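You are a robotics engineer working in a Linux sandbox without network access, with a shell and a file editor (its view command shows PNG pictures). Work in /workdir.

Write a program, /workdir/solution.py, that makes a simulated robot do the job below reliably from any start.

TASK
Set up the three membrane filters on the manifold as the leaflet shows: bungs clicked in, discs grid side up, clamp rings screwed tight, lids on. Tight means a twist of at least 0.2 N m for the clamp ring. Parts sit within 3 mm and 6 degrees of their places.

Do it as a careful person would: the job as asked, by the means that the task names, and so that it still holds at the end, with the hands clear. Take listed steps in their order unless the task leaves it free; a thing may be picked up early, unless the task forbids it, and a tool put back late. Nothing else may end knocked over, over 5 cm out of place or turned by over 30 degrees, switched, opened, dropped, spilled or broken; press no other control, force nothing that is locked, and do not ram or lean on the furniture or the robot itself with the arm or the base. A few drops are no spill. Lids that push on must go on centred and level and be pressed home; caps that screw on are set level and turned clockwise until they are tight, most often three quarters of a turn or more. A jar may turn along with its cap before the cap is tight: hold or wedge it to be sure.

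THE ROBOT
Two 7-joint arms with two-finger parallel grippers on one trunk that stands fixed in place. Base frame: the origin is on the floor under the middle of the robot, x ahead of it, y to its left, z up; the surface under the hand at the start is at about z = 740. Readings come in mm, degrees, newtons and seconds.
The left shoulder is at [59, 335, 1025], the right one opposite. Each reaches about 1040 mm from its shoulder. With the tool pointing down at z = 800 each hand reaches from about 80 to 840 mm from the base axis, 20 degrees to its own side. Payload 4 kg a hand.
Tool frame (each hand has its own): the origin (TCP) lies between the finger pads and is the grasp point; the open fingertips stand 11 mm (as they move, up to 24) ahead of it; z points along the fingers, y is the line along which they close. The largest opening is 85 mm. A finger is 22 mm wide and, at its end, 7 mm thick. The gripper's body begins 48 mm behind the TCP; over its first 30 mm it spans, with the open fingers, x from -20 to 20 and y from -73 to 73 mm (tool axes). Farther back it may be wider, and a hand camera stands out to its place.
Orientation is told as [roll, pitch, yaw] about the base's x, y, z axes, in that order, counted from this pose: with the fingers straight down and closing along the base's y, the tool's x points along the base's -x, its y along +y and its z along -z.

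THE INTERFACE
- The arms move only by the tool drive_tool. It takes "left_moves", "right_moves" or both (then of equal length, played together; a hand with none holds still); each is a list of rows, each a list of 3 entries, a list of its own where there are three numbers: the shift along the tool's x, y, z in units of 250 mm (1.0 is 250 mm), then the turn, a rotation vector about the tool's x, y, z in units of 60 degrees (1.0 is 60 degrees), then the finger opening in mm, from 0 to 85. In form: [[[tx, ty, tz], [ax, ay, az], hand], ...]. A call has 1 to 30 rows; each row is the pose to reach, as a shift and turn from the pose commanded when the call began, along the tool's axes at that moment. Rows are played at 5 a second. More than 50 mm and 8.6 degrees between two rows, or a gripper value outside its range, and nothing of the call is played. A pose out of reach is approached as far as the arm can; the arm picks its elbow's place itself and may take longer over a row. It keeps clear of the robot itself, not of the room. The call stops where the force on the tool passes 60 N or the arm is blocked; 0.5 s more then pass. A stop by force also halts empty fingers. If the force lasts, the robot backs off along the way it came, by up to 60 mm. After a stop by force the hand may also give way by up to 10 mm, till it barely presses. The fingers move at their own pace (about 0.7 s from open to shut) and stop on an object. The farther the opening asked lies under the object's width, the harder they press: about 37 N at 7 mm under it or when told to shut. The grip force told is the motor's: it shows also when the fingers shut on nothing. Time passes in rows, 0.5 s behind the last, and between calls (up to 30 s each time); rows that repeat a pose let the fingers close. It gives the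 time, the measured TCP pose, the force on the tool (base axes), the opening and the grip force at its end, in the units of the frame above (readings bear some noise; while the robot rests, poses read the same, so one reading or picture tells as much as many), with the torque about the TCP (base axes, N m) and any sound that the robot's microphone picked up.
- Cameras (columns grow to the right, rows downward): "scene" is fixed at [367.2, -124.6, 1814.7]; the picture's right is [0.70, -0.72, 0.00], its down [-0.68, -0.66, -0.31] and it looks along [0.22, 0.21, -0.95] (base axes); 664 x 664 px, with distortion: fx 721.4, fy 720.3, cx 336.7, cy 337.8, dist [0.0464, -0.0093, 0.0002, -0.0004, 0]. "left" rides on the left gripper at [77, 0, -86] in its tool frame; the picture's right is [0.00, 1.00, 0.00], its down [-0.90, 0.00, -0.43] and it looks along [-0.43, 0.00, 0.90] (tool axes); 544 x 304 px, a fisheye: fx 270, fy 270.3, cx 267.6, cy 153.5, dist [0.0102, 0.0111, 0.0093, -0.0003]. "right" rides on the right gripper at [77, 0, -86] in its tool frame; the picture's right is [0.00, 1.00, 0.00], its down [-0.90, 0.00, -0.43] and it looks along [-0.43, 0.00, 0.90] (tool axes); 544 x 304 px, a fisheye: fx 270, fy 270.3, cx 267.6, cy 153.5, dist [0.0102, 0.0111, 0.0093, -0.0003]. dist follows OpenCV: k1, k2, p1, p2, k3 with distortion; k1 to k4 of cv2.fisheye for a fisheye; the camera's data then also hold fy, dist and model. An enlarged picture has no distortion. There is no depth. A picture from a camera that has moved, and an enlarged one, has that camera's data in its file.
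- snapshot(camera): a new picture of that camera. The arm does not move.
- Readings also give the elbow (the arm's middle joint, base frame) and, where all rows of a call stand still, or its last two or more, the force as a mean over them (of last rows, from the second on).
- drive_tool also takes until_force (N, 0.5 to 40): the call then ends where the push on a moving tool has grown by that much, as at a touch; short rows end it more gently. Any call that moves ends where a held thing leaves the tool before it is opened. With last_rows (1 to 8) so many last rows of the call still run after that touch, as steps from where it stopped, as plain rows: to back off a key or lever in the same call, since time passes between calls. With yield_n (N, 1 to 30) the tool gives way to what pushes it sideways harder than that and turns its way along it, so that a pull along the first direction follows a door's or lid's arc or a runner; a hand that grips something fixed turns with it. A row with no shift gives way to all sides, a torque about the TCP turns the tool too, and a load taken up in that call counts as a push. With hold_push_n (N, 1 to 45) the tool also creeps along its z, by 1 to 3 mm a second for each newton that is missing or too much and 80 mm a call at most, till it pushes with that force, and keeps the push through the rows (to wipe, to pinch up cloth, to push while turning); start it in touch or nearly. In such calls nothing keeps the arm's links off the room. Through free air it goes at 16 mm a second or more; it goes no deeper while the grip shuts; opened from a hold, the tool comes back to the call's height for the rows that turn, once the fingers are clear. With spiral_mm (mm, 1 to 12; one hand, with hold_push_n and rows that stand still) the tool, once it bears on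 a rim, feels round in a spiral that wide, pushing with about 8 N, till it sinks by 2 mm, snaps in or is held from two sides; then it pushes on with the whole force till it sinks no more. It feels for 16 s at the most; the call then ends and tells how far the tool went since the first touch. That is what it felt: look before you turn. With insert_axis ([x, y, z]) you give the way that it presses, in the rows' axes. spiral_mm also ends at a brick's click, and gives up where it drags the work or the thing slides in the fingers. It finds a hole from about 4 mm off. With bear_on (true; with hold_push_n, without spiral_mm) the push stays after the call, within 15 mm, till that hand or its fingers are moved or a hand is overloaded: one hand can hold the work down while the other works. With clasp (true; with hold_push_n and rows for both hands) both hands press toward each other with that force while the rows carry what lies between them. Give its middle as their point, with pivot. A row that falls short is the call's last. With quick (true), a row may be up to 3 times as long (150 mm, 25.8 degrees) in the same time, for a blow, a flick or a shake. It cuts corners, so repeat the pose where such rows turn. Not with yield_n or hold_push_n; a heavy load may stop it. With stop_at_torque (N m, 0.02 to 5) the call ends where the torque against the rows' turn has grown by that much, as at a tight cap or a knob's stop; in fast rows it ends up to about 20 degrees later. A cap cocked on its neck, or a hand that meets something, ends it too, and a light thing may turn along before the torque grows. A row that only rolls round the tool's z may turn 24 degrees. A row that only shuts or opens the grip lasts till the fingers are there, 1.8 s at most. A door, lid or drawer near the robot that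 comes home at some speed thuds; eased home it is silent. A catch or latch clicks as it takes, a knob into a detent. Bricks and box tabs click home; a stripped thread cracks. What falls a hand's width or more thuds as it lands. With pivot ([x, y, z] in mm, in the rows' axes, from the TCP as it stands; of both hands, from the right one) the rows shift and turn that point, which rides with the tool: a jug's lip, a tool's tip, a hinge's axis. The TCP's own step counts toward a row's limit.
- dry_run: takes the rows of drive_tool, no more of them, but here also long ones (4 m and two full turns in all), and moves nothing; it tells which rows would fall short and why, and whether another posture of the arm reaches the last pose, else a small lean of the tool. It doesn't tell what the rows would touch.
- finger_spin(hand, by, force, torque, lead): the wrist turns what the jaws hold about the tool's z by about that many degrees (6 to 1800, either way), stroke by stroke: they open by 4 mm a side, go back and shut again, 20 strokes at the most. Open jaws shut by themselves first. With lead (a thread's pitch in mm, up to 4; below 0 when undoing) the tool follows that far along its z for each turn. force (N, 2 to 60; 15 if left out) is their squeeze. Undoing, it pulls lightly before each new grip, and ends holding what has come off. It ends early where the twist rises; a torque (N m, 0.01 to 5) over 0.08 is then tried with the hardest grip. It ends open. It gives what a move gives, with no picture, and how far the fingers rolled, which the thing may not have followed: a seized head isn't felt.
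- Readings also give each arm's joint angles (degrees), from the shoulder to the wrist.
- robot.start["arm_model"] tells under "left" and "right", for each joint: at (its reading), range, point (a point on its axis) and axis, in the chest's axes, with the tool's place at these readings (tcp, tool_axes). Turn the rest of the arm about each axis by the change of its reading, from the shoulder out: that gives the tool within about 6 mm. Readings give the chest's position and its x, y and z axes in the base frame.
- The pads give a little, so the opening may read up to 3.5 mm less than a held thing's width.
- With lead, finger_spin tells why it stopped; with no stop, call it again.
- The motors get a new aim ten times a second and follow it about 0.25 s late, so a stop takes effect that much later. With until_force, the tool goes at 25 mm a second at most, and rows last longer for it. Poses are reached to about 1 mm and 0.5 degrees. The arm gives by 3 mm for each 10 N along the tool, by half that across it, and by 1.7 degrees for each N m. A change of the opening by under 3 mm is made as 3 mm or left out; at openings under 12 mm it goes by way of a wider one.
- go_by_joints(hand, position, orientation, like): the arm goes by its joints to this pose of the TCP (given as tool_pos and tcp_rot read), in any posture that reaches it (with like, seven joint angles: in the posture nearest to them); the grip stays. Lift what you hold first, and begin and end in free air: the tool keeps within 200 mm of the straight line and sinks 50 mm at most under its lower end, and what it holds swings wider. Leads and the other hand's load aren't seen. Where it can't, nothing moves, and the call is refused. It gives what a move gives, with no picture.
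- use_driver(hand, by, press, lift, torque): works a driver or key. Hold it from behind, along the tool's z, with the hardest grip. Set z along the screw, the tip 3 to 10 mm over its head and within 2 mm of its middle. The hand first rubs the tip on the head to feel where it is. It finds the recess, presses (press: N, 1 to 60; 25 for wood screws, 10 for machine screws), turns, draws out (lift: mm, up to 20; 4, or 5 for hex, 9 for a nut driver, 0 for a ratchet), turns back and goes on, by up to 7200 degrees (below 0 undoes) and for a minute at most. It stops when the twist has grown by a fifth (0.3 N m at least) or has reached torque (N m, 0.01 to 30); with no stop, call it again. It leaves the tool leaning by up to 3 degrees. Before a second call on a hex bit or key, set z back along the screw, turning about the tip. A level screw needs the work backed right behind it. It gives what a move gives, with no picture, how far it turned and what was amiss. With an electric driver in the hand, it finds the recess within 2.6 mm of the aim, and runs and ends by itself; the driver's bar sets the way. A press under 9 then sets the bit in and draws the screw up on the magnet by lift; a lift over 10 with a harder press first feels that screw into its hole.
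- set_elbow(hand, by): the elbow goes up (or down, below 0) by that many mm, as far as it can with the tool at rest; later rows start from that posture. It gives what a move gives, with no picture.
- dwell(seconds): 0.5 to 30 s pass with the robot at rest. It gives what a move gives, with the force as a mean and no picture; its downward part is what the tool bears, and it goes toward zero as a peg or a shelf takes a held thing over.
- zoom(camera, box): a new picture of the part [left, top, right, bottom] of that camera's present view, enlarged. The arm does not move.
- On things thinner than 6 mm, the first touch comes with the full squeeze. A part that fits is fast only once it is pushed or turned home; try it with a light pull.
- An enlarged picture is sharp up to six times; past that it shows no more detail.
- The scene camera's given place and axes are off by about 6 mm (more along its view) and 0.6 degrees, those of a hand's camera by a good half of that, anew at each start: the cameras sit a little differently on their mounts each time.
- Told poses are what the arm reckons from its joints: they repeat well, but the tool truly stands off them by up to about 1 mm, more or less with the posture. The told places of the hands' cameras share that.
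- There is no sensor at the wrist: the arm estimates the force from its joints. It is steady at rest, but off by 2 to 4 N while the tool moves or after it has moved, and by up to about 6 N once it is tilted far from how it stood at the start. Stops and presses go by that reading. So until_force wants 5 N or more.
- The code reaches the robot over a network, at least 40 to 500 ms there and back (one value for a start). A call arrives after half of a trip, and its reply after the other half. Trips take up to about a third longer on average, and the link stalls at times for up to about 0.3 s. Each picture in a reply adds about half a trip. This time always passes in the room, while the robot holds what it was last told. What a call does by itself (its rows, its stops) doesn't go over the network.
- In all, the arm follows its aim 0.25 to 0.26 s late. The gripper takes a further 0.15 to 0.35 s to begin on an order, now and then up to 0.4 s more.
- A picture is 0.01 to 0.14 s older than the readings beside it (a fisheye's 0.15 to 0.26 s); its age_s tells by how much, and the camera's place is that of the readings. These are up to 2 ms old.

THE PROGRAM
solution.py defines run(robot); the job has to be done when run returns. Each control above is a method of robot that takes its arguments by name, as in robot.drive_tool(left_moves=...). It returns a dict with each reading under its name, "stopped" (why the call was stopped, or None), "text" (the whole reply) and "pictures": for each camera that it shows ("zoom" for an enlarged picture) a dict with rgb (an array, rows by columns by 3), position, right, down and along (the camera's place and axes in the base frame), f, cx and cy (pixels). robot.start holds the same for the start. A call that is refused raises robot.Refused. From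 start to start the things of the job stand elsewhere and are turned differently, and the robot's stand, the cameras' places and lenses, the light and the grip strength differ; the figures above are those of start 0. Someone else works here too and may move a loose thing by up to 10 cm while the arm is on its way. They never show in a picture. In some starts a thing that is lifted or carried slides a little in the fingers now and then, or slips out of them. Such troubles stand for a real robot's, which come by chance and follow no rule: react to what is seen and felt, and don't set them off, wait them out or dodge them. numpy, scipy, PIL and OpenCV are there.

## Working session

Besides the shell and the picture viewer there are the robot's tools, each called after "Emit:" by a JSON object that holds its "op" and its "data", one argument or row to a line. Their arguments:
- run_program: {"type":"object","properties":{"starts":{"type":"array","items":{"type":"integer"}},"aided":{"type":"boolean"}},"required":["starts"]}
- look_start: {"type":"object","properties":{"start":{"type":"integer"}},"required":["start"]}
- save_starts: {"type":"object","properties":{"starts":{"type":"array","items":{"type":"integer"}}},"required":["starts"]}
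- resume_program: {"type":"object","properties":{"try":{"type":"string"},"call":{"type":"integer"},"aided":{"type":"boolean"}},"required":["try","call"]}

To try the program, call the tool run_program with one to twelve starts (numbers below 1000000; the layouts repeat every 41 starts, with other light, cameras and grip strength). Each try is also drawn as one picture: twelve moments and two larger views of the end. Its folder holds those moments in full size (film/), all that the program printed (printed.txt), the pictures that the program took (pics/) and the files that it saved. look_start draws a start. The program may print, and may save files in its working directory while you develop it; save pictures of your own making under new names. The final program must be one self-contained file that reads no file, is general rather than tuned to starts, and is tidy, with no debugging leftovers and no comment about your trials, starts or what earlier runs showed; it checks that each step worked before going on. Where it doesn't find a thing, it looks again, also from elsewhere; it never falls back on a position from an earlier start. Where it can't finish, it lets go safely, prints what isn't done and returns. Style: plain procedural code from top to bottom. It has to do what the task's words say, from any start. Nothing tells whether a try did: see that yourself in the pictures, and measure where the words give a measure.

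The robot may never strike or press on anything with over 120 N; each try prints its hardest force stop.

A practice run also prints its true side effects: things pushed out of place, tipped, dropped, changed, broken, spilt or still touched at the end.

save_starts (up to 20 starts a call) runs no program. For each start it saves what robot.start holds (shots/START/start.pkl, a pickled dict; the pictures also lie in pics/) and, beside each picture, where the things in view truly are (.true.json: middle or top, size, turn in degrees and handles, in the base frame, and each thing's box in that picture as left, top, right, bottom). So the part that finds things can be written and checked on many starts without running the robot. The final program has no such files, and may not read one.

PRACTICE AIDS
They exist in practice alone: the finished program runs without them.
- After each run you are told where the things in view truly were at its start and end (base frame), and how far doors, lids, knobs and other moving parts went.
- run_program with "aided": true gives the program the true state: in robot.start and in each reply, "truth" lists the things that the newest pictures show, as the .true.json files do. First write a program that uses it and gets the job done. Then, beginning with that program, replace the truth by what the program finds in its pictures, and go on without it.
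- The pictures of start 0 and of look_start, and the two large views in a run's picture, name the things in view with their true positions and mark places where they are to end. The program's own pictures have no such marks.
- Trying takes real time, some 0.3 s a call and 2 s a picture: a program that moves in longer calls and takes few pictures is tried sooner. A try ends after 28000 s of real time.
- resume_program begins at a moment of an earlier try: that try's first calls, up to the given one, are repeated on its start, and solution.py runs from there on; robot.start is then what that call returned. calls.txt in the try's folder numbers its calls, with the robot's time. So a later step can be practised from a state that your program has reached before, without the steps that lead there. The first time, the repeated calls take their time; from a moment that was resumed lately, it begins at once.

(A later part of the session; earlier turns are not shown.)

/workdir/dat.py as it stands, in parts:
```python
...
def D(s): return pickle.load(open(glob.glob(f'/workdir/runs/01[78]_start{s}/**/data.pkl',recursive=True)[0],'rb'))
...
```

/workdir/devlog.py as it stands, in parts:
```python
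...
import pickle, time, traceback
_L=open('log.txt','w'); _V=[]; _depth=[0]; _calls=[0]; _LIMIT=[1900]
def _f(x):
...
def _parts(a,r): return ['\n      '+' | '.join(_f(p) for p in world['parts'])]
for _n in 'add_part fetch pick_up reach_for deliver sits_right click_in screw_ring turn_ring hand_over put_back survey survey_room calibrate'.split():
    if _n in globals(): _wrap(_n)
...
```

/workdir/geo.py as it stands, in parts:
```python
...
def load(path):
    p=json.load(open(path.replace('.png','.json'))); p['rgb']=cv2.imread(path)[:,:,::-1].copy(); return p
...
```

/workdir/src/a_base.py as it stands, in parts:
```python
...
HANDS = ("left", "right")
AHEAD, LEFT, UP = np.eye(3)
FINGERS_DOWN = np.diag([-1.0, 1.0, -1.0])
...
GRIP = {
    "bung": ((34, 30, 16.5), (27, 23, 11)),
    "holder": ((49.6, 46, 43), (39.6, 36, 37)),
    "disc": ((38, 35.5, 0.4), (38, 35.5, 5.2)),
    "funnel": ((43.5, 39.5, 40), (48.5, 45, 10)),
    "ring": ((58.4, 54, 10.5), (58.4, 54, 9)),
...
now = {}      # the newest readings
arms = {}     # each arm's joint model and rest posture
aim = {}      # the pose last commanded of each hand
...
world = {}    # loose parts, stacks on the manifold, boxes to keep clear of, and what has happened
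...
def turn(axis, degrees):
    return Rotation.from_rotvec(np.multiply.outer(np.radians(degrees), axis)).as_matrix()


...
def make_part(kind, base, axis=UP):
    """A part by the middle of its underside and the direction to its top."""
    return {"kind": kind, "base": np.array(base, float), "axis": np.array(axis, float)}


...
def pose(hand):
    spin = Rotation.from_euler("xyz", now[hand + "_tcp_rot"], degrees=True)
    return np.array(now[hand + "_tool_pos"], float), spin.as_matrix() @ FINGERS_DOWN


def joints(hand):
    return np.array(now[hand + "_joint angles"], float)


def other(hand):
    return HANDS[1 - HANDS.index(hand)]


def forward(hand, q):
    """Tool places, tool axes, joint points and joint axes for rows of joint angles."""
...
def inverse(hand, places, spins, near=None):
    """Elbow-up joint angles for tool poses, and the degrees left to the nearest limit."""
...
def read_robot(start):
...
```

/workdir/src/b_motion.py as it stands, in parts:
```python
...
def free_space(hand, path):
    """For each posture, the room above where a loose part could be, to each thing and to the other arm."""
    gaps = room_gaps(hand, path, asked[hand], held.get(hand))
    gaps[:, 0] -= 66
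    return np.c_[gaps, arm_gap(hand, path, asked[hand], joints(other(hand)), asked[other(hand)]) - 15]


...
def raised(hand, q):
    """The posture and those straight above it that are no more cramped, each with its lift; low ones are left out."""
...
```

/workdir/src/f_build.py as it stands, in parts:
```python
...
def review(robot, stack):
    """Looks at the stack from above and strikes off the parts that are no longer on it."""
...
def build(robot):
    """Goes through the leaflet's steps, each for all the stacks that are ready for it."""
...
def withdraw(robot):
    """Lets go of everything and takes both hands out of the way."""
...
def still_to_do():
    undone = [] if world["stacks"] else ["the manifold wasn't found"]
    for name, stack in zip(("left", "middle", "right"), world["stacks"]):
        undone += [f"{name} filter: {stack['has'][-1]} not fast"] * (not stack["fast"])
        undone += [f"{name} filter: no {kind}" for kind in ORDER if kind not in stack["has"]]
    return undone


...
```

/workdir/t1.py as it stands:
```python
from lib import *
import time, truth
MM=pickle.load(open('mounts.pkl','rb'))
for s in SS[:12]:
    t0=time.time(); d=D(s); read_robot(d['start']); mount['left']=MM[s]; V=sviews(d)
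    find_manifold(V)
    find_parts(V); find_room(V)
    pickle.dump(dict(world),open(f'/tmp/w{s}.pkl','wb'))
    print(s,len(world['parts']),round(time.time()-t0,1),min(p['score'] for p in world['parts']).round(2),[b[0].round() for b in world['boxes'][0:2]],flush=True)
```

```bash
cd /workdir; cat src/e_grasp.py
```

```text
# ---------------------------------------------------------------- taking parts

LEANS = (0, 12, -14, 24, -28, 35, -42, 45)
STEEP_LEANS = (60, -60, 75, -75, 90, -90)
ROLLS = np.arange(0, 360, 15.0)

# The part already in place on which each kind is lined up.
GUIDE = {"bung": "socket", "holder": "bung", "disc": "holder", "funnel": "holder", "ring": "funnel", "lid": "funnel"}


def top_of(part):
    return skin(part)[:, 2].max()


def flipped(part):
    return make_part(part["kind"], part["base"] + HEIGHT[part["kind"]] * part["axis"], -part["axis"])


def forget(part):
    world["parts"] = [p for p in world["parts"] if p is not part]


def holds(hand):
    return now[hand + "_finger_force"] > 4 and now[hand + "_opening"] > asked[hand] + 0.5


def best_of(narrow, wide):
    """The fit of a wider search only where it is clearly better."""
    return wide if wide and (not narrow or wide["share"] > narrow["share"] + 0.06) else narrow


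def rests(seen):
    """Marks a fit down by how far it would be sunk into the table or, unless it is a disc, above it."""
    if seen:
        gap = skin(seen)[:, 2].min() - TABLE
        seen["share"] -= 0.015 * np.clip(max(-gap - 2, gap - 6 - DISC_BAR * (seen["kind"] == "disc")), 0, 10)
    return seen


def study(robot, hand, part):
    """An enlarged picture of the part, taken at rest."""
    glide(robot, hand)
    return look(robot, hand, part, 18)


def find_loose(robot, hand, part, span):
    """Measures a loose part; one that may have fallen is also tried tilted and the other way up."""
    kind, view = part["kind"], study(robot, hand, part)
    seen = rests(locate(view, part, span, 1))
    if not seen or kind in world["dropped"] or abs(part["axis"][2]) < 0.999:
        seen = best_of(seen, rests(locate(view, part, span, 18, frame(part["axis"]).T[:2])))
        if kind != "disc":
            seen = best_of(seen, rests(locate(view, flipped(part), span, 3)))
    if seen and kind == "disc":
        if abs(seen["base"][2] - TABLE - DISC_BAR) < 2.5 and seen["axis"][2] > 0.99:
            seen = locate(view, make_part("disc", [*seen["base"][:2], TABLE + DISC_BAR]), 3, 0.5, level=True) or seen
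        if shows_grid(view, seen) != (seen["axis"][2] > 0):
            seen = flipped(seen)
    return seen if seen and has_its_colour([view], seen) else None


def grasps(part, end, lean, rolls=ROLLS):
    """Tool places and axes, rolled about the part's axis, that take it by its top (end 0) or underside (end 1)."""
    width, _, level = GRIP[part["kind"]][end]
    sign, corner = 1 - 2 * end, np.clip(-lean / 2.5, -7, 7)
    level += sign * (11 - abs(corner)) * abs(np.sin(np.radians(lean)))
    spins = frame(sign * part["axis"]) @ attitude(rolls, lean)
    inset = max(abs(lean) - 45, 0) / 5
    return part["base"] + level * part["axis"] - spins @ [corner, 0, fingertip(width) - inset], spins


def nearest_grasp(hand, part, end, lean):
    places, spins = grasps(part, end, lean, np.arange(0, 360, 1.0))
    nearest = (spins * aim[hand][1]).sum((1, 2)).argmax()
    return places[nearest], spins[nearest]


def tips_level(places, spins, opening):
    """Height of the lowest corner of the fingertips."""
    return (places[..., 2] + spins[..., 2, 2] * fingertip(opening)
            - 11 * np.abs(spins[..., 2, 0]) - (opening / 2 + 7) * np.abs(spins[..., 2, 1]))


def deliveries(hand, load, stack):
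    """Postures, with their costs, that hold the load upright above and beside its place, both in view."""
    kind, guide = load["kind"], GUIDE[load["kind"]]
    spins = turn(UP, ROLLS) @ frame(load["axis"]).T
    seats = seated(kind, stack)["base"] - spins @ load["base"]
    above = seats + (SEAT[guide] + HEIGHT[guide] + 28 - SEAT[kind]) * UP
    sight = spins[0] @ (load["base"] - lens[hand]["position"])
    aside = max(RADIUS[kind] + RADIUS[guide] - 28 * np.hypot(*sight[:2]) / max(-sight[2], 1), 0)
    beside = above - aside * unit(spins[:, :, 0] * [1, 1, 0])
    return rate(hand, [beside, above, seats], spins, GRIP[kind][0][0] + 10, load, stack["place"])


def delivery_cost(hand, kind, lean, stack):
    part = seated(kind, stack)
    places, spins = grasps(part, 0, lean)
    return deliveries(hand, relative(part, places[0], spins[0]), stack)[1].min() + abs(lean) / 8


def plan_grasp(part, stack, hands):
    """The hand, the end, the lean and the posture above the part with which it is best taken, or None."""
    best, lies_flat = (90, None), part["kind"] == "disc" and top_of(part) < TABLE + DISC_BAR + 2
    ways = [(0, lean) for lean in LEANS] + [(1, lean) for lean in LEANS + STEEP_LEANS]
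    for (end, lean), hand in product(ways, hands):
        extra = 25 * end + abs(lean) * (0.5 if lies_flat else 0.05) + (hand == "right")
        if extra + abs(lean) / 8 < best[0]:
            places, spins = grasps(part, end, lean)
            width = GRIP[part["kind"]][end][0]
            tips = tips_level(places, spins, width)
            rise = np.outer(max(top_of(part) + 45, TABLE + 90) - tips, UP)
            q, cost = rate(hand, [places + rise, places + rise / 2, places], spins, width + 14, skip=middle(part))
            cost += extra + 60 * np.abs(spins[:, 2, 1]) + np.where((tips > TABLE - 1) & (spins[:, 2, 2] < 0), 0, np.inf)
            if cost.min() < best[0]:
                cost += abs(lean) / 8 if end else delivery_cost(hand, part["kind"], lean, stack)
                best = min(best, (cost.min(), (hand, end, lean, q[cost.argmin()])), key=lambda entry: entry[0])
    return best[1]


def reach_for(robot, part, stack):
    """Brings the open fingers just above the part, measured from there; gives the hand, end and lean, or None."""
    hands = list(HANDS)
    for _ in range(5):
        plan = plan_grasp(part, stack, hands)
        if not plan:
            return None
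        hand, end, lean, q = plan
        width = GRIP[part["kind"]][end][0]
        park(robot, other(hand))
        set_fingers(robot, hand, width + 14)
        if not travel(robot, hand, q):
            hands.remove(hand)
            continue
        for span, allowed in ((14, 9), (6, 3.5)):
            seen = find_loose(robot, hand, part, span)
            if not seen:
                forget(part)
                world["phantoms"].append(part)
                return None
            changed = np.linalg.norm(middle(seen) - middle(part)) > allowed or angle(seen["axis"], part["axis"]) > 10
            part.update(seen)
            if changed:
                break
            place, spin = nearest_grasp(hand, part, end, lean)
            settle(robot, hand, place + (top_of(part) + 6 - tips_level(place, spin, width)) * UP, spin)
        else:
            return hand, end, lean
    return None


def close_on(robot, hand, part, end):
    """Closes the fingers; gives whether they hold something as wide as the part."""
    width, opening, _ = GRIP[part["kind"]][end]
    set_fingers(robot, hand, opening)
    if holds(hand) and abs(now[hand + "_opening"] - width) < 3.5:
        held[hand] = relative(part, *pose(hand))
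        held[hand]["base"][1] -= middle(held[hand])[1]
        return True
    set_fingers(robot, hand, width + 14)
    return False


def let_go(robot, hand):
    held.pop(hand, None)
    set_fingers(robot, hand, min(round(now[hand + "_opening"]) + 10, 85))


def pick_up(robot, part, stack):
    """Lifts the part, from another side where a finger lands on something; gives the hand and the end, or None."""
    for _ in range(4):
        reached = reach_for(robot, part, stack)
        if not reached:
            return None
        hand, end, lean = reached
        place, spin = nearest_grasp(hand, part, end, lean)
        blocked = feel_along(robot, hand, place, -UP, (4, 0), 8) > 2.5
        if blocked:
            tips = [pose(hand)[0] + spin @ [0, s * (asked[hand] / 2 + 4), fingertip(asked[hand])] for s in (-1, 1)]
            world["bumps"] += [(tip, np.eye(3), (3, 3, 1)) for tip in tips]
        elif close_on(robot, hand, part, end):
            forget(part)
            world["taken"] = middle(part), spin
        follow(robot, hand, [(aim[hand][0] + lift * UP, spin) for lift in (6, 16, 30, 50, 75)])
        if hand in held:
            return hand, end
    return None


def plan_handover(giver, stack):
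    """Postures for both hands, the taker's lean and the part as it will then be held out, or None."""
    taker, load, best = other(giver), held[giver], (60, None)
    onward = {lean: delivery_cost(taker, load["kind"], lean, stack) for lean in LEANS}
    for x, heading, rise in grid((430, 520), (-25, 0, 25), (0, 30)):
        axis = turn(UP, heading) @ (turn(AHEAD, rise) @ LEFT * [1, 1 if taker == "left" else -1, 1])
        part = make_part(load["kind"], (x, -50, TABLE + 260), axis)
        offers = frame(axis) @ turn(UP, ROLLS) @ frame(load["axis"]).T
        places = part["base"] - offers @ load["base"]
        q_give, giving = rate(giver, [places, places - 70 * offers[:, :, 2]], offers, asked[giver] + 14, load)
        for lean in sorted(onward, key=onward.get)[:2]:
            places, spins = grasps(part, 0, lean)
            opening = GRIP[load["kind"]][0][0] + 14
            q_take, taking = rate(taker, [places + 60 * axis, places], spins, opening)
            cost = giving[:, None] + taking + onward[lean] + 50 * np.abs(offers[:, :, 1] @ spins[:, :, 1].T)
            i, j = np.unravel_index(cost.argmin(), cost.shape)
            if cost[i, j] < best[0]:
                q_near = inverse(taker, places[[j]], spins[[j]], q_take[j])[0]
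                if arm_gap(taker, q_near, opening, q_give[i], asked[giver] + 4)[0] > 2:
                    best = (cost[i, j], (q_give[i], q_take[j], lean))
    return best[1]


def hand_over(robot, giver, stack):
    """Passes a part that was taken by its underside to the other hand, which takes it by its top."""
    taker, plan = other(giver), plan_handover(giver, stack)
    if not plan:
        return False
    q_give, q_take, lean = plan
    set_fingers(robot, taker, GRIP[held[giver]["kind"]][0][0] + 14)
    if not (travel(robot, giver, q_give) and travel(robot, taker, q_take)):
        return False
    part = moved(held[giver], *pose(giver))
    for distance in (35, 22):
        view = study(robot, taker, part)
        part = best_of(locate(view, part, 8, 4), locate(view, part, 14, 24, [pose(giver)[1][:, 1]]))
        if not part or not holds(giver):
            return False
        place, spin = nearest_grasp(taker, part, 0, lean)
        settle(robot, taker, place + (distance + 0.3 * HEIGHT[part["kind"]]) * part["axis"], spin)
    if feel_along(robot, taker, place, -part["axis"], (8, 3, 0), 7) > 2 or not close_on(robot, taker, part, 0):
        move_by(robot, taker, 70 * part["axis"], step=20)
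        return False
    let_go(robot, giver)
    move_by(robot, giver, -80 * aim[giver][1][:, 2], step=20)
    return park(robot, giver)


def put_back(robot, hand):
    """Sets whatever the hand still carries down where it was taken from, and lets go."""
    load, (spot, spin) = held[hand], world["taken"]
    world["dropped"].add(load["kind"])
    if holds(hand) and park(robot, other(hand)):
        spins = turn(UP, ROLLS) @ spin
        lowest = (skin(load) @ spin.T)[:, 2].min()
        places = np.array([*spot[:2], TABLE - lowest]) - spins @ middle(load) * [1, 1, 0]
        q, cost = rate(hand, [places + 90 * UP, places + 4 * UP], spins, asked[hand] + 14, load)
        if np.isfinite(cost.min()) and travel(robot, hand, q[cost.argmin()]):
            feel_along(robot, hand, places[cost.argmin()], -UP, (40, 10, -8), 6)
            let_go(robot, hand)
            move_by(robot, hand, 80 * UP, step=20)
    if hand in held:
        let_go(robot, hand)
```

```bash
cd /workdir; cat src/f_build.py; cat lib.py dat.py ov.sh lg.sh ed.py
```

```text
# ---------------------------------------------------------------- building the stacks

def measure_load(robot, hand):
    """Measures how the part sits in the fingers; gives by how many degrees it is off upright, or None."""
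    load = moved(held[hand], *pose(hand))
    view = study(robot, hand, load)
    if load["kind"] == "bung":
        view["squash"] = max(34.6 - now[hand + "_opening"], 0) / 38
    seen = best_of(locate(view, load, 5, 4), locate(view, load, 14, 30, [pose(hand)[1][:, 1]]))
    if not seen or not holds(hand):
        return None
    held[hand] = relative(seen, *pose(hand))
    return angle(seen["axis"], UP)


def measure_stack(robot, hand, kind, stack):
    """Measures the stack's place by one of its parts; gives whether that was seen."""
    view = look(robot, hand, seated(kind, stack), 18)
    seen = locate(view, seated(kind, stack), 8, 0.5, level=True)
    if not seen or seen["share"] < 0.4:
        return False
    if kind == "disc" and not shows_grid(view, seen) or kind == "lid" and not has_its_colour([view], seen):
        return False
    stack["place"] = (seen["base"] + HEIGHT[kind] * seen["axis"]) * [1, 1, 0]
    return True


def hover(robot, stack, opening, height):
    """Takes an empty hand's fingertips to this height over the stack; gives the hand and that pose, or None."""
    leans, rolls, _ = grid((0, 12, 24, 35), ROLLS).T
    spins, leaning = attitude(rolls, leans), (leans > 0)[:, None]
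    tips = stack["place"] + height * UP - 9 * leaning * unit(spins[:, :, 0] * [1, 1, 0])
    places = tips - spins[:, :, 2] * fingertip(opening) + 11 * leaning * spins[:, :, 0]
    choices = []
    for hand in HANDS:
        q, cost = rate(hand, [places + 30 * UP, places], spins, opening, skip=stack["place"])
        cost += leans / 6 + np.abs(q - joints(hand)).max(1) / 30
        choices.append((cost.min(), hand, cost.argmin(), q[cost.argmin()]))
    for cost, hand, best, q in sorted(choices):
        if np.isfinite(cost) and park(robot, other(hand)):
            set_fingers(robot, hand, opening)
            if travel(robot, hand, q):
                return hand, places[best], spins[best]
    return None


def review(robot, stack):
    """Looks at the stack from above and strikes off the parts that are no longer on it."""
    over = hover(robot, stack, 70, max(top_of(seated(kind, stack)) for kind in stack["has"]) + 10)
    for kind in stack["has"][::-1] if over else ():
        glide(robot, over[0])
        if kind != "ring" and measure_stack(robot, over[0], kind, stack):
            kept = ORDER.index(kind) + 1 + (kind == "funnel")
            stack.update(fast=stack["fast"] or kept < len(stack["has"]), has=stack["has"][:kept])
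            return


def work_in(robot, hand, seat):
    """Feels a part that has caught in the mouth of its hole on into it; gives how far it still is."""
    follow(robot, hand, [aim[hand]] * 2, hold_push_n=11, spiral_mm=2.5, insert_axis=(-UP @ aim[hand][1]).tolist())
    return pose(hand)[0][2] - seat[2]


def deliver(robot, hand, stack):
    """Lines the held part up with its place, feels it in and lets go; gives whether it got that far."""
    kind = held[hand]["kind"]
    guide = GUIDE[kind]
    entry = top_of(seated(guide, stack)) - SEAT[kind]
    slack = {"bung": 4.5, "holder": 5, "disc": 5.5, "funnel": 1.2, "ring": 47, "lid": 2.5}[kind]
    stages = (53 if kind == "ring" else entry + 4, -4)
    unseen = 0
    for attempt in range(8):
        q, cost = deliveries(hand, held[hand], stack)
        cost += np.abs(q - joints(hand)).max(1) / 200 + min(attempt, 2) * np.cos(np.radians(ROLLS - 100 * attempt))
        if unseen > 3 or not np.isfinite(cost.min()):
            return False
        arrived = travel(robot, hand, q[cost.argmin()])
        tilt = measure_load(robot, hand) if holds(hand) else None
        if not holds(hand):
            return False
        if not arrived or tilt is None or tilt > 6:
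            continue
        if not measure_stack(robot, hand, guide, stack):
            unseen += 1
            if unseen == 2:
                survey(robot)
            continue
        spin = pose(hand)[1]
        spin = towards(spin @ held[hand]["axis"], UP) @ spin
        seat = seated(kind, stack)["base"] - spin @ held[hand]["base"]
        if not settle(robot, hand, seat + (entry + 18) * UP, spin):
            continue
        left = feel_along(robot, hand, seat, -UP, stages, 6)
        if kind in ("bung", "holder") and slack < left < entry - 1 and holds(hand):
            left = work_in(robot, hand, seat)
        if left < slack or not holds(hand):
            let_go(robot, hand)
            clear = max(top_of(seated(k, stack)) for k in (kind, guide)) + 25
            move_by(robot, hand, (clear - tips_level(*pose(hand), asked[hand])) * UP, step=15)
            return True
        glide(robot, hand, seat + (entry + 28) * UP, step=10)
    return False


def sits_right(robot, hand, kind, stack):
    """Looks whether the part is in its place, if need be twice; one that sits askew there counts as loose again."""
    wanted, askew = seated(kind, stack), []
    set_fingers(robot, hand, 70)
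    for again in (False, True):
        if again:
            move_by(robot, hand, 25 * UP + 18 * aim[hand][1][:, 1])
        view = study(robot, hand, wanted)
        if kind == "disc":
            view["hidden_below"] = top_of(seated("holder", stack)) + 0.5
        for span, tilt, hinges in ((4, 2, ()), (14, 18, (AHEAD, LEFT))):
            seen = locate(view, wanted, span, tilt, hinges, level=kind == "disc" and not hinges)
            if seen and apart(middle(seen), middle(wanted)) < 2.2 and angle(seen["axis"], UP) < 3:
                if abs(middle(seen)[2] - middle(wanted)[2]) < 2.5 and (kind != "disc" or shows_grid(view, seen)):
                    return True
            askew += [seen] if seen and seen["share"] > 0.45 else []
    world["parts"] += sorted(askew, key=lambda part: part["share"])[-1:]
    return False


def click_in(robot, stack):
    """Presses the bung with the shut fingertips, harder and harder; gives whether it was heard to snap in."""
    over = world["snaps"] == stack["snaps"] and hover(robot, stack, 0, top_of(seated("bung", stack)))
    if over:
        hand, place, spin = over
        settle(robot, hand, place + 12 * UP, spin)
        idle = now[hand + "_wrist_force"][2]
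        if abs(feel_along(robot, hand, place, -UP, (5, -5), 6)) < 4:
            for _ in range(12):
                push = now[hand + "_wrist_force"][2] - idle
                if world["snaps"] > stack["snaps"] or push > 52:
                    break
                if move_by(robot, hand, -np.clip((54 - push) / 4, 1.5, 7) * UP, step=3):
                    break
        move_by(robot, hand, 55 * UP, step=12)
    return world["snaps"] > stack["snaps"]


def fetch(robot, kind, stack):
    """One attempt to bring a part of this kind to the stack; gives the hand that set it down there, or None."""
    parts = [part for part in world["parts"] if part["kind"] == kind]
    if not parts:
        return None
    part = min(parts, key=lambda p: apart(middle(p), stack["place"]) + 300 * p.get("tries", 0))
    part["tries"] = part.get("tries", 0) + 1
    hand, end = pick_up(robot, part, stack) or (None, 0)
    if hand and end:
        hand = other(hand) if holds(hand) and hand_over(robot, hand, stack) else None
    if hand and holds(hand) and deliver(robot, hand, stack):
        return hand
    for hand in list(held):
        put_back(robot, hand)
    return None


def add_part(robot, kind, stack):
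    """Puts a part of this kind in its place, looking over the table and the stack again after each mishap."""
    for _ in range(5):
        stack["snaps"] = world["snaps"]
        hand = fetch(robot, kind, stack)
        if hand and sits_right(robot, hand, kind, stack):
            stack.update(has=stack["has"] + [kind], fast=kind not in ("bung", "ring"))
            return
        if not any(part["kind"] == kind and apart(middle(part), stack["place"]) < 25 for part in world["parts"]):
            survey(robot)
            review(robot, stack)
        if len(stack["has"]) < ORDER.index(kind):
            return


def plan_screwing(stack):
    """The hand that turns, its poses along a stroke, and postures from which both hands come in, or None."""
    centre, best = stack["place"], (np.inf, None)
    sides = attitude(np.arange(105, 256, 15.0), 82)
    sites = centre + (SEAT["holder"] + 30) * UP - 13 * unit(sides[:, :, 2] * [1, 1, 0])
    for turner in HANDS:
        q_out, steadying = rate(other(turner), [sites - 70 * sides[:, :, 2], sites], sides, 56, skip=centre)
        q_in = inverse(other(turner), sites, sides, q_out)[0]
        for lean in (0, 10, 18, 26, 34):
            spins = attitude(np.arange(400, -41, -8.0), lean)
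            pad = np.array([np.clip(-lean / 2.5, -7, 7), 0, fingertip(58)])
            level = SEAT["funnel"] + HEIGHT["funnel"] - 41.5 - pad[2] / np.cos(np.radians(lean))
            places = centre + level * UP - spins @ pad
            q_above, turning = rate(turner, [places + 85 * UP, places], spins, 66, skip=centre)
            q = inverse(turner, places, spins, q_above)[0]
            smooth = np.r_[np.abs(np.diff(q, axis=0)).max(1) < 25, False]
            for side in np.flatnonzero(steadying < 25):
                cost = turning + crowding(arm_gap(turner, q, 66, q_in[side], 44) + 3) / 2 + np.where(smooth, 0, np.inf)
                for rows in (16, 13, 10, 8, 6, 4):
                    worst = np.lib.stride_tricks.sliding_window_view(cost, rows + 1).max(1)
                    first, total = worst.argmin(), worst.min() + steadying[side] + lean / 4 + 100 / rows
                    if total < best[0]:
                        stroke = list(zip(places, spins))[first:first + rows + 1]
                        best = (total, (turner, stroke, q_above[first], q_out[side], sites[side]))
    return best[1]


def squeeze(robot, hand, opening, force):
    """Grips something that is fixed, at least this hard, and gives way until it doesn't push it sideways."""
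    before = np.array(now[hand + "_wrist_force"])
    set_fingers(robot, hand, opening)
    for _ in range(2):
        if now[hand + "_finger_force"] < force:
            set_fingers(robot, hand, asked[hand] - 3)
    closing = aim[hand][1][:, 1]
    sideways = (now[hand + "_wrist_force"] - before) @ closing
    if abs(sideways) > 4:
        move_by(robot, hand, np.clip(sideways / 5, -2.5, 2.5) * closing)
    return holds(hand)


def twist(turner, stack):
    """The clockwise twist on the ring in N m, as the mean of what both hands feel."""
    felt = [now[hand + "_ft_torque"][2] + np.cross(pose(hand)[0] - stack["place"], now[hand + "_wrist_force"])[2] / 1000
            for hand in (turner, other(turner))]
    return (felt[0] - felt[1]) / 2


def turn_ring(robot, turner, stroke, stack):
    """Turns the ring stroke by stroke; gives whether it came to resist firmly."""
    opening = 53
    for _ in range(2300 // (8 * (len(stroke) - 1))):
        if not squeeze(robot, turner, opening, 19):
            return False
        opening, give = asked[turner], aim[turner][0] - stroke[0][0]
        stopped = follow(robot, turner, [(place + give - 0.055 * row * UP, spin)
                                         for row, (place, spin) in enumerate(stroke[1:], 1)])
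        loaded = twist(turner, stack)
        set_fingers(robot, turner, 66)
        if stopped or loaded - twist(turner, stack) > 0.42:
            return not stopped
        if follow(robot, turner, [(place + UP, spin) for place, spin in stroke[::-1]]):
            return False
    return False


def screw_ring(robot, stack):
    """One hand holds the filter holder still while the other screws the ring down; gives whether it is tight."""
    plan = plan_screwing(stack)
    if not plan:
        return False
    turner, stroke, q_above, q_out, site = plan
    steady, planned, firm = other(turner), stack["place"], False
    set_fingers(robot, turner, 66)
    set_fingers(robot, steady, 56)
    park(robot, turner)
    if not (travel(robot, steady, q_out) and travel(robot, turner, q_above)):
        return False
    glide(robot, turner)
    if not measure_stack(robot, turner, "funnel", stack):
        park_both(robot, turner)
        survey(robot)
        review(robot, stack)
        return False
    shift = stack["place"] - planned
    stroke = [(place + shift, spin) for place, spin in stroke]
    outside, facing = aim[steady]
    if feel_along(robot, steady, site + shift, facing[:, 2], (45, 0), 8) < 3 and squeeze(robot, steady, 34, 24):
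        settle(robot, turner, stroke[0][0] + 70 * UP, stroke[0][1])
        if feel_along(robot, turner, stroke[0][0], -UP, (1,), 8) < 3.5:
            firm = turn_ring(robot, turner, stroke, stack)
        set_fingers(robot, turner, 66)
        move_by(robot, turner, 85 * UP, step=15)
    set_fingers(robot, steady, 56)
    glide(robot, steady, outside, step=15)
    down = moved(seated("ring", stack), -8 * UP, np.eye(3))
    seen = locate(study(robot, turner, down), down, 10, 2)
    park_both(robot, turner)
    return bool(firm and seen and middle(seen)[2] < middle(down)[2] + 3 and angle(seen["axis"], UP) < 4)


def build(robot):
    """Goes through the leaflet's steps, each for all the stacks that are ready for it."""
    for before, kind in zip(ORDER, ORDER[1:]):
        for stack in world["stacks"]:
            if stack["has"][-1] == before and stack["fast"]:
                add_part(robot, kind, stack)
            for _ in range(3):
                if stack["has"][-1] == kind and not stack["fast"] and (click_in if kind == "bung" else screw_ring)(robot, stack):
                    stack["fast"] = True


def withdraw(robot):
    """Lets go of everything and takes both hands out of the way."""
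    for hand in HANDS:
        if hand in held:
            put_back(robot, hand)
        elif holds(hand):
            let_go(robot, hand)
            move_by(robot, hand, -85 * aim[hand][1][:, 2], step=15)
    park_both(robot, "left")


def still_to_do():
    undone = [] if world["stacks"] else ["the manifold wasn't found"]
    for name, stack in zip(("left", "middle", "right"), world["stacks"]):
        undone += [f"{name} filter: {stack['has'][-1]} not fast"] * (not stack["fast"])
        undone += [f"{name} filter: no {kind}" for kind in ORDER if kind not in stack["has"]]
    return undone


def run(robot):
    read_robot(robot.start)
    try:
        for _ in range(3 * get_bearings(robot)):
            build(robot)
            for stack in world["stacks"]:
                review(robot, stack)
            if not still_to_do():
                break
    except robot.Refused as refusal:
        print("Stopped by a refused move:", refusal)
    withdraw(robot)
    print("Not done: " + "; ".join(still_to_do()) if still_to_do() else "All three filters are set up.")
import glob
for f in sorted(glob.glob('/workdir/src/[a-z]_*.py')): exec(compile(open(f).read(),f,'exec'))
from dat import *
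np.set_printoptions(suppress=True,linewidth=170,precision=2)
mount.update(left=np.zeros(6),right=np.zeros(6))
def mkview(pic,tool,op=85,hand='left'):
    v=dict(pic); v.update(hand=hand,tool=tool,blocks=finger_blocks(op)); return v
def draw(v,part,col=(0,255,0),im=None):
    im=v['rgb'].copy() if im is None else im
    if part:
        for q in trace(v,part,1.5)[1]: cv2.circle(im,tuple(int(round(a*8)) for a in q),7,col,-1,cv2.LINE_AA,3)
    return im
SURV=[(400,320,0),(400,110,0),(400,-100,0),(450,-100,22),(450,110,22),(450,320,22),(600,320,30),(600,110,30),(600,-100,30)]
def sviews(d,hand='left',z=0): return [mkview(p[z],(np.array([x,y,1040.]),attitude(180,l)),hand=hand) for p,(x,y,l) in zip(d['survey'],SURV)]
def dev(name): return pickle.load(open(glob.glob(f'/workdir/runs/{name}/**/dev.pkl',recursive=True)[0],'rb'))
def getv(d,i):
    v,a,r,m=d['V'][i]; v=dict(v); v['rgb']=cv2.imdecode(v['jpg'],1); mount[v['hand']]=m; return v,a,r
def show(name,ids,cols=4,size=400,out='m1.png',guess=False):
    d=dev(name); ims=[]
    for i in ids:
        v,a,r=getv(d,i); im=draw(v,r)
        if guess or not r: im=draw(v,a[0],(255,0,255),im)
        im=cv2.resize(im,(size,size),interpolation=cv2.INTER_AREA); cv2.putText(im,f"#{i} {a[0]['kind']} {r['share'] if r else 0:.2f}",(3,14),0,0.5,(255,255,0),1); ims.append(im)
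    save(out,tile(ims,cols))
import pickle, glob, numpy as np, cv2
SS=[0,4,5,7,10,14,19,23,26,31,33,37]
def D(s): return pickle.load(open(glob.glob(f'/workdir/runs/01[78]_start{s}/**/data.pkl',recursive=True)[0],'rb'))
def save(n,im): cv2.imwrite(n,np.ascontiguousarray(im[:,:,::-1]))
def tile(ims,c):
    h=max(i.shape[0] for i in ims); w=max(i.shape[1] for i in ims); r=(len(ims)+c-1)//c; W=np.zeros((h*r,w*c,3),np.uint8)
    for k,i in enumerate(ims): W[k//c*h:k//c*h+i.shape[0],k%c*w:k%c*w+i.shape[1]]=i
    return W
#!/bin/sh
# overview of a try
f=$(find /workdir/runs/$1 -name log.txt | head -1)
grep -E 'add_part|< deliver|sits_right =|click_in =|screw_ring =|turn_ring =|hand_over =|put_back =|> survey|pick_up =|REFUSED|heard|Error' $f | awk '{ $2=""; print }' | sed -E 's/ +/ /g; s/stack\[[^]]*\]//; s/\. . .*(heard.*)/\1/; s/[<>] //; s/ = /=/' | cut -c1-60 | tr '\n' ';' | sed -E 's/;([0-9]+ add_part [a-z]+)/\n\1/g'; echo
#!/bin/sh
# lg.sh try from to [grep -v pattern]
f=$(find /workdir/runs/$1 -name log.txt | head -1)
awk -v a=$2 -v b=$3 '$1+0>=a && $1+0<=b && $1 ~ /^[0-9]+$/' $f | grep -vE "${4:-zzzz}" | sed -E 's/^ *([0-9]+) +[0-9.]+ +/\1 /; s/\{\} //; s/stopped in row/row/; s/: the force on the tool changed by as much as was asked/ touch/; s/ q3 [-0-9.]+//; s/, /,/g; s/  +/ /g; s/ sc[0-9.]+//g' | cut -c1-${W:-190}
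def sub(path, old, new):
    path='/workdir/src/'+{'a':'a_base','b':'b_motion','c':'c_vision','d':'d_survey','e':'e_grasp','f':'f_build'}[path]+'.py'
    s=open(path).read(); assert s.count(old)==1, (path, s.count(old), old[:70]); open(path,'w').write(s.replace(old,new))
def swap(path, name, new):
    """replace a whole top-level function"""
    import re
    path='/workdir/src/'+{'a':'a_base','b':'b_motion','c':'c_vision','d':'d_survey','e':'e_grasp','f':'f_build'}[path]+'.py'
    s=open(path).read(); m=re.search(r'^def %s\(.*?(?=^\S|\Z)'%name, s[:], re.S|re.M) 
    i=s.index('def %s('%name); m=re.search(r'\n\n\n(?=\S)', s[i:]); j=i+m.start()+1 if m else len(s)
    if new: s=s[:i]+new.strip('\n')+'\n'+s[j:]
    else: s=s[:i]+s[j+2:]
    open(path,'w').write(s)
```

```bash
cd /workdir; sed -i "s/\[b\[0\].round() for b in world\['boxes'\]\[0:2\]\]/[b[0].round() for b in world['room'][0:2]]/" t1.py; sed -i 's/_LIMIT=\[1900\]/_LIMIT=[3200]/; s/survey survey_room calibrate/survey survey_room calibrate review hover work_in/' devlog.py
cat > fake.py <<'E'
from lib import *
import time,sys
class Refused(Exception): pass
class Fake:
    Refused=Refused
    def __init__(s): s.t=0; s.legs=0; s.bad=[]
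    def setq(s,hand,q):
        P,R,_,_=forward(hand,q[None]); return {hand+'_joint angles':list(q),hand+'_tool_pos':list(P[0]),hand+'_tcp_rot':list(Rotation.from_matrix(R[0]@FINGERS_DOWN).as_euler('xyz',degrees=True))}
    def drive_tool(s,**k):
        hand='left' if 'left_moves' in k else 'right'; rows=k[hand+'_moves']; p,R=aim[hand]; q=joints(hand); text=''
        for t,a,o in rows:
            q2,sl=inverse(hand,(p+R@np.array(t)*250)[None],R@turn(np.array(a),60),q)
            if sl[0]<-50 or np.abs(q2[0]-q).max()>40: s.bad.append(('jump',hand,sl[0].round(),np.abs(q2[0]-q).max().round()))
            q=q2[0]
        s.t+=0.2*len(rows)+0.7
        W={o_:w for g in GRIP.values() for w,o_,_ in g}; W.update({53:58.4,34:39.6 if 'ring' in world['stacks'][0]['has'] else 37})
        return {**s.setq(hand,q),hand+'_opening':W.get(o,o),hand+'_finger_force':25*(o in W),'text':text,'stopped':None}
    def go_by_joints(s,hand,position,orientation,like):
        s.t+=1.5+np.abs(np.array(like)-joints(hand)).max()/40; s.legs+=1
        return {**s.setq(hand,np.array(like)),'text':'','stopped':None}
import lib
G=lib.__dict__
G['look']=lambda *a,**k:{}
G['locate']=lambda view,part,*a,**k:{**make_part(part['kind'],part['base'],part['axis']),'share':0.8}
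G['has_its_colour']=lambda *a:True
G['shows_grid']=lambda v,d:d['axis'][2]>0
G['survey']=lambda r:LOG.append('SURVEY')
_tw=[0]
def _twist(*a): _tw[0]+=1; return _tw[0]%2
G['twist']=_twist
LOG=[]
def wrap(n,f):
    g=G[n]
    def w(*a,**k):
        t=time.time(); r=g(*a,**k); m=f(a,r,time.time()-t)
        if m: LOG.append(m)
        return r
    G[n]=w
wrap('find_route',lambda a,r,t:(f'NOROUTE{a[2]}:{a[0][0]}{pose(a[0])[0].round()}>{forward(a[0],a[1][None])[0][0].round()}({t:.0f}s)' if not r else f'via{len(r[1])-1}({t:.0f}s)' if len(r[1])>1 else ''))
wrap('plan_grasp',lambda a,r,t:f"{a[0]['kind'][0]}:"+(f"{r[0][0].upper()}{r[2]}{'v' if r[1] else ''}" if r else 'NONE'))
wrap('hand_over',lambda a,r,t:f'HO={int(r)}')
wrap('plan_handover',lambda a,r,t:'' if r else 'NOHOPLAN')
wrap('deliver',lambda a,r,t:'' if r else 'NODELIVER')
wrap('hover',lambda a,r,t:'' if r else 'NOHOVER')
wrap('screw_ring',lambda a,r,t:f'screw={int(r)}')
_ci=G['click_in']
def _click(robot,stack): _ci(robot,stack); return True
G['click_in']=_click
def setup(s):
    d=D(s); read_robot(d['start']); world.update(pickle.load(open(f'/tmp/w{s}.pkl','rb'))); r=Fake()
    for h in HANDS: now.update(r.setq(h,arms[h]['rest'])); aim[h]=pose(h)
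    LOG.clear(); return r
if __name__=='__main__':
  for s in map(int,sys.argv[1:]):
    r=setup(s); t0=time.time()
    build(r)
    for st in world['stacks']: review(r,st)
    withdraw(r)
    print(s,' '.join(LOG),still_to_do(),'legs',r.legs,'t',round(r.t),'cpu',round(time.time()-t0),r.bad,flush=True)
E
export OMP_NUM_THREADS=1 OPENBLAS_NUM_THREADS=1; timeout 550 python t1.py
```

```text
0 18 14.0 0.85 [array([ 500.,  700., 1000.]), array([1242.,    0., 1000.])]
4 18 13.9 0.83 [array([ 500.,  759., 1000.]), array([1069.,    0., 1000.])]
5 18 14.7 0.83 [array([ 500.,  700., 1000.]), array([1113.,    0., 1000.])]
7 18 15.8 0.82 [array([ 500.,  708., 1000.]), array([1122.,    0., 1000.])]
10 18 15.9 0.77 [array([ 500.,  758., 1000.]), array([1054.,    0., 1000.])]
14 18 14.3 0.89 [array([ 500.,  706., 1000.]), array([1136.,    0., 1000.])]
19 18 13.3 0.85 [array([ 500.,  702., 1000.]), array([1140.,    0., 1000.])]
23 18 15.6 0.82 [array([ 500.,  706., 1000.]), array([1235.,    0., 1000.])]
26 18 15.8 0.79 [array([ 500.,  708., 1000.]), array([1031.,    0., 1000.])]
31 18 15.6 0.95 [array([ 500.,  698., 1000.]), array([1212.,    0., 1000.])]
33 18 14.7 0.91 [array([ 500.,  700., 1000.]), array([1221.,    0., 1000.])]
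37 18 14.7 0.85 [array([ 500.,  699., 1000.]), array([1022.,    0., 1000.])]
```

```bash
cd /workdir; export OMP_NUM_THREADS=1 OPENBLAS_NUM_THREADS=1; (timeout 560 python fake.py 0 4 5 7 10 14 > /tmp/f1.txt 2>&1 &  timeout 560 python fake.py 19 23 26 31 33 37 > /tmp/f2.txt 2>&1; wait); cat /tmp/f1.txt /tmp/f2.txt
```

```text
0 b:L12 b:L24 b:R12 h:L-28 h:L-28 h:L35 d:L12 d:R24 d:R24 f:L12 f:L24 f:R24 r:L24 screw=1 r:R24 screw=1 r:R24 screw=1 l:L12 l:L24 l:R24 [] legs 124 t 772 cpu 10 []
4 b:L0 b:R0 b:L-14 h:L0 h:L-14v HO=1 h:L-14 d:L0 d:L0 d:L-14 f:L0 f:L0 f:R0 r:L0 NOROUTE30:r[ 340. -430. 1120.]>[488. 237. 836.](1s) NOROUTE12:r[ 340. -430. 1120.]>[488. 237. 836.](1s) screw=0 NOROUTE30:r[ 340. -430. 1120.]>[488. 237. 836.](1s) NOROUTE12:r[ 340. -430. 1120.]>[488. 237. 836.](1s) screw=0 NOROUTE30:r[ 340. -430. 1120.]>[488. 237. 836.](1s) NOROUTE12:r[ 340. -430. 1120.]>[488. 237. 836.](1s) screw=0 r:L0 screw=1 r:L0 screw=1 l:L0 l:L0 ['left filter: ring not fast', 'left filter: no lid'] legs 104 t 688 cpu 14 []
5 b:L0 b:L0 b:L0 h:L12v via1(2s) HO=1 h:L-14 h:L-14 d:L0 d:L0 d:L-14 f:L12 f:L12 f:L0 r:L0 NOROUTE30:r[ 340. -430. 1120.]>[549. 201. 836.](1s) NOROUTE30:r[549. 201. 836.]>[ 340. -430. 1120.](1s) screw=1 r:L0 screw=1 r:L0 screw=1 l:L0 l:L0 l:R12 [] legs 123 t 785 cpu 12 []
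7 b:L0 b:L0 b:L0 h:L0 h:L0 h:L-14 d:L0 d:L0 d:L0 f:L12 f:L12 f:R12 r:L0 screw=1 r:L0 screw=1 r:L0 screw=1 l:L0 l:L0 l:L0 [] legs 103 t 723 cpu 7 []
10 b:L0 b:L0 b:L-14 h:L0 h:L-14 h:L-14 d:L0 d:L0 d:L-14 f:L0 f:L0 f:L0 r:L0 screw=1 r:L0 screw=1 r:L0 screw=1 l:L0 l:L0 l:R0 [] legs 102 t 721 cpu 7 []
14 b:L0 b:L0 b:L-14 h:L0 h:L0 h:L-14v via1(2s) HO=1 d:L0 d:L0 d:L0 f:L12 f:L24 f:L12 r:L0 screw=1 r:L0 screw=1 r:L12 screw=1 l:L0 l:L0 l:L-14 [] legs 117 t 773 cpu 10 []
19 b:L0 b:L0 b:R0 h:L0v via1(2s) HO=1 h:L-28 h:L-14v via1(2s) HO=1 d:L0 d:L0 d:L12 f:L12 f:L24 f:L12 r:L0 screw=1 r:L0 screw=1 r:L12 screw=1 l:L0 l:L0 l:L12 [] legs 129 t 823 cpu 13 []
23 b:L12 b:L12 b:L24 h:L12 h:L12 h:L-28 d:L12 d:L12 d:R24 f:L12 f:R35 f:L24 r:L12 screw=1 r:L12 screw=1 r:L24 screw=1 l:L12 l:L24 l:L-28 [] legs 111 t 740 cpu 8 []
26 b:L0 b:L-14 b:L-14 h:L0 h:L0 h:L-14 d:L0 d:L-14 d:R-14 NOROUTE30:r[ 340. -430. 1120.]>[262. 286. 855.](1s) NOROUTE12:r[ 340. -430. 1120.]>[262. 286. 855.](1s) d:L-28 f:R0 f:R0 f:L0 r:L0 screw=1 r:L0 screw=1 r:L0 screw=1 l:L0 l:L0 l:R12 via1(1s) via1(1s) [] legs 103 t 722 cpu 11 []
31 b:L0 b:L0 b:L-14 h:L12 h:L-14 h:L-14 d:L0 d:L12 d:L12 f:L12 f:L24 f:L12 r:L12 screw=1 r:L12 screw=1 r:L12 screw=1 l:L12 l:L12 l:R24 [] legs 108 t 744 cpu 8 []
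33 b:L12 b:L12 b:L-28 h:L24 h:L12 h:L24 d:L12 d:L12 d:R24 f:L24 f:L12 f:L24 r:L12 screw=1 r:L12 screw=1 r:R24 screw=1 l:L12 l:L12 l:L-28 [] legs 112 t 752 cpu 9 []
37 b:L-14 b:L0 b:L-14 h:L0 h:L0 h:R-28 NOROUTE30:r[ 340. -430. 1120.]>[275. 454. 869.](1s) NOROUTE12:r[ 340. -430. 1120.]>[275. 454. 869.](1s) h:L-28 d:L0 d:L-14 d:L-14 f:L0 f:L0 f:R0 r:L0 screw=1 r:L-14 screw=1 r:L0 screw=1 l:L0 l:L0 l:L0 [] legs 100 t 711 cpu 10 []
```

```bash
cd /workdir; export OMP_NUM_THREADS=1 OPENBLAS_NUM_THREADS=1; cat > t3.py <<'E'
from fake import *
g=G['find_route']
def fr(hand,q,m):
    r=g(hand,q,m)
    if not r and m==12:
        print('q',q.round(),'here',joints(hand).round(),'other',pose(other(hand))[0].round(), asked)
        places, spins, _, _ = forward(hand, q[None]); lifts = np.array([0, 35, 70, 110, 160, 230])
        postures, slack = inverse(hand, places + lifts[:, None] * UP, spins[0], q)
        gaps=free_space(hand,postures)
        print(slack.round()); print(postures.round()); cols=np.flatnonzero(gaps.min(0)<40); print(cols,gaps.shape); print(gaps[:,cols].round())
        print([l for l,_ in raised(hand,q)])
        path=np.linspace(joints(hand),raised(hand,q)[-1][1],12); gaps=free_space(hand,path); cols=np.flatnonzero(gaps.min(0)<20); print(cols); print(np.c_[forward(hand,path)[0],gaps[:,cols]].round())
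        raise KeyboardInterrupt
    return r
G['find_route']=fr
for s in (4,26,37):
    r=setup(s)
    try: build(r)
    except KeyboardInterrupt: pass
print(arms['left']['point'].round(), arms['left']['range'], arms['left']['rest'].round())
E
python t3.py
```

```text
q [  78.   83.    0.   47.   82.   88. -130.] here [-20.  -2.   0.  95.   0.  87.  20.] other [ 330.  300. 1110.] {'left': 66, 'right': 56}
[29. 29. 29. 29. 28. 27.]
[[  78.   83.    0.   47.   82.   87. -130.]
 [  78.   79.    0.   50.   82.   88. -128.]
 [  78.   75.    0.   52.   82.   88. -126.]
 [  78.   71.    0.   53.   81.   88. -124.]
 [  78.   66.    0.   53.   81.   89. -120.]
 [  78.   61.    0.   51.   81.   90. -113.]]
[ 0  1 13 32] (6, 33)
[[-15.  22.  39. 132.]
 [ 20.  22.  39. 100.]
 [ 55.  22.  47.  68.]
 [ 95.  22.  75.  35.]
 [145.  22. 120. -12.]
 [215.  25. 187. -46.]]
[np.int64(35), np.int64(70), np.int64(110)]
[32]
[[ 340. -430. 1120.  527.]
 [ 376. -430. 1107.  542.]
 [ 419. -420. 1094.  524.]
 [ 465. -397. 1081.  473.]
 [ 511. -359. 1068.  400.]
 [ 553. -306. 1054.  317.]
 [ 587. -237. 1040.  230.]
 [ 608. -155. 1025.  144.]
 [ 611.  -61. 1008.   60.]
 [ 594.   39.  990.  -23.]
 [ 553.  140.  969.  -12.]
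 [ 488.  236.  945.   35.]]
q [78. 54.  0. 59. 15. 65. 96.] here [-20.  -2.   0.  95.  -0.  87.  20.] other [ 330.  300. 1110.] {'left': 70, 'right': 52}
[41. 38. 35. 30. 22.  1.]
[[ 78.  54.   0.  59.  15.  65.  96.]
 [ 78.  52.   0.  56.  15.  70.  97.]
 [ 78.  50.   0.  53.  14.  75.  98.]
 [ 78.  49.   0.  48.  14.  81. 100.]
 [ 78.  48.   0.  40.  14.  89. 102.]
 [ 78.  52.   0.  19.  14. 105. 106.]]
[ 1 32] (6, 33)
[[ 27.  26.]
 [ 27.  16.]
 [ 27.  15.]
 [ 27.  10.]
 [ 30.  -1.]
 [ 66. -61.]]
[np.int64(0), np.int64(35), np.int64(70), np.int64(110)]
[32]
[[ 340. -430. 1120.  526.]
 [ 386. -398. 1118.  538.]
 [ 427. -355. 1114.  507.]
 [ 462. -301. 1107.  449.]
 [ 487. -236. 1097.  384.]
 [ 501. -163. 1085.  310.]
 [ 500.  -84. 1070.  229.]
 [ 485.   -2. 1053.  143.]
 [ 452.   79. 1034.   58.]
 [ 404.  156. 1013.  -19.]
 [ 340.  226.  990.  -46.]
 [ 262.  286.  965.   10.]]
q [ 78.  62.   0.  44.  11.  48. 157.] here [-20.  -2.   0.  95.  -0.  87.  20.] other [ 330.  300. 1110.] {'left': 70, 'right': 63.6}
[ 18.  17.  16.  12.  -2. -99.]
[[ 78.  62.   0.  44.  11.  48. 157.]
 [ 78.  60.   0.  41.  10.  53. 158.]
 [ 78.  59.   0.  37.  10.  58. 159.]
 [ 78.  59.   0.  30.   9.  65. 160.]
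 [ 78.  61.   0.  16.   8.  76. 162.]
 [ 78.  52.   0.  12.   8.  88. 164.]]
[27 32] (6, 33)
[[ 13.  22.]
 [ 13.   7.]
 [ 13.   3.]
 [ 13.   8.]
 [ 13.  11.]
 [ 66. -71.]]
[np.int64(0)]
[27 32]
[[ 340. -430. 1120.  764.  526.]
 [ 405. -401. 1114.  775.  540.]
 [ 467. -354. 1104.  767.  506.]
 [ 520. -290. 1090.  688.  447.]
 [ 560. -210. 1073.  602.  377.]
 [ 584. -118. 1052.  517.  299.]
 [ 588.  -16. 1028.  435.  219.]
 [ 570.   89. 1002.  354.  143.]
 [ 529.  194.  972.  248.   49.]
 [ 465.  294.  940.  153.  -23.]
 [ 380.  382.  905.   74.  -61.]
 [ 275.  454.  869.   12.   22.]]
[[  60.  330.  897.]
 [  58.  335. 1025.]
 [ 117.  358. 1226.]
 [ 175.  368. 1428.]
 [ 370.  305. 1389.]
 [ 469.  275. 1369.]
 [ 469.  275. 1202.]] [[-175.  175.]
 [-126.  126.]
 [-175.  175.]
 [   2.  145.]
 [-175.  175.]
 [-117.  117.]
 [-175.  175.]] [  6.  -6.   0. 100.   0.  86.  -6.]
```

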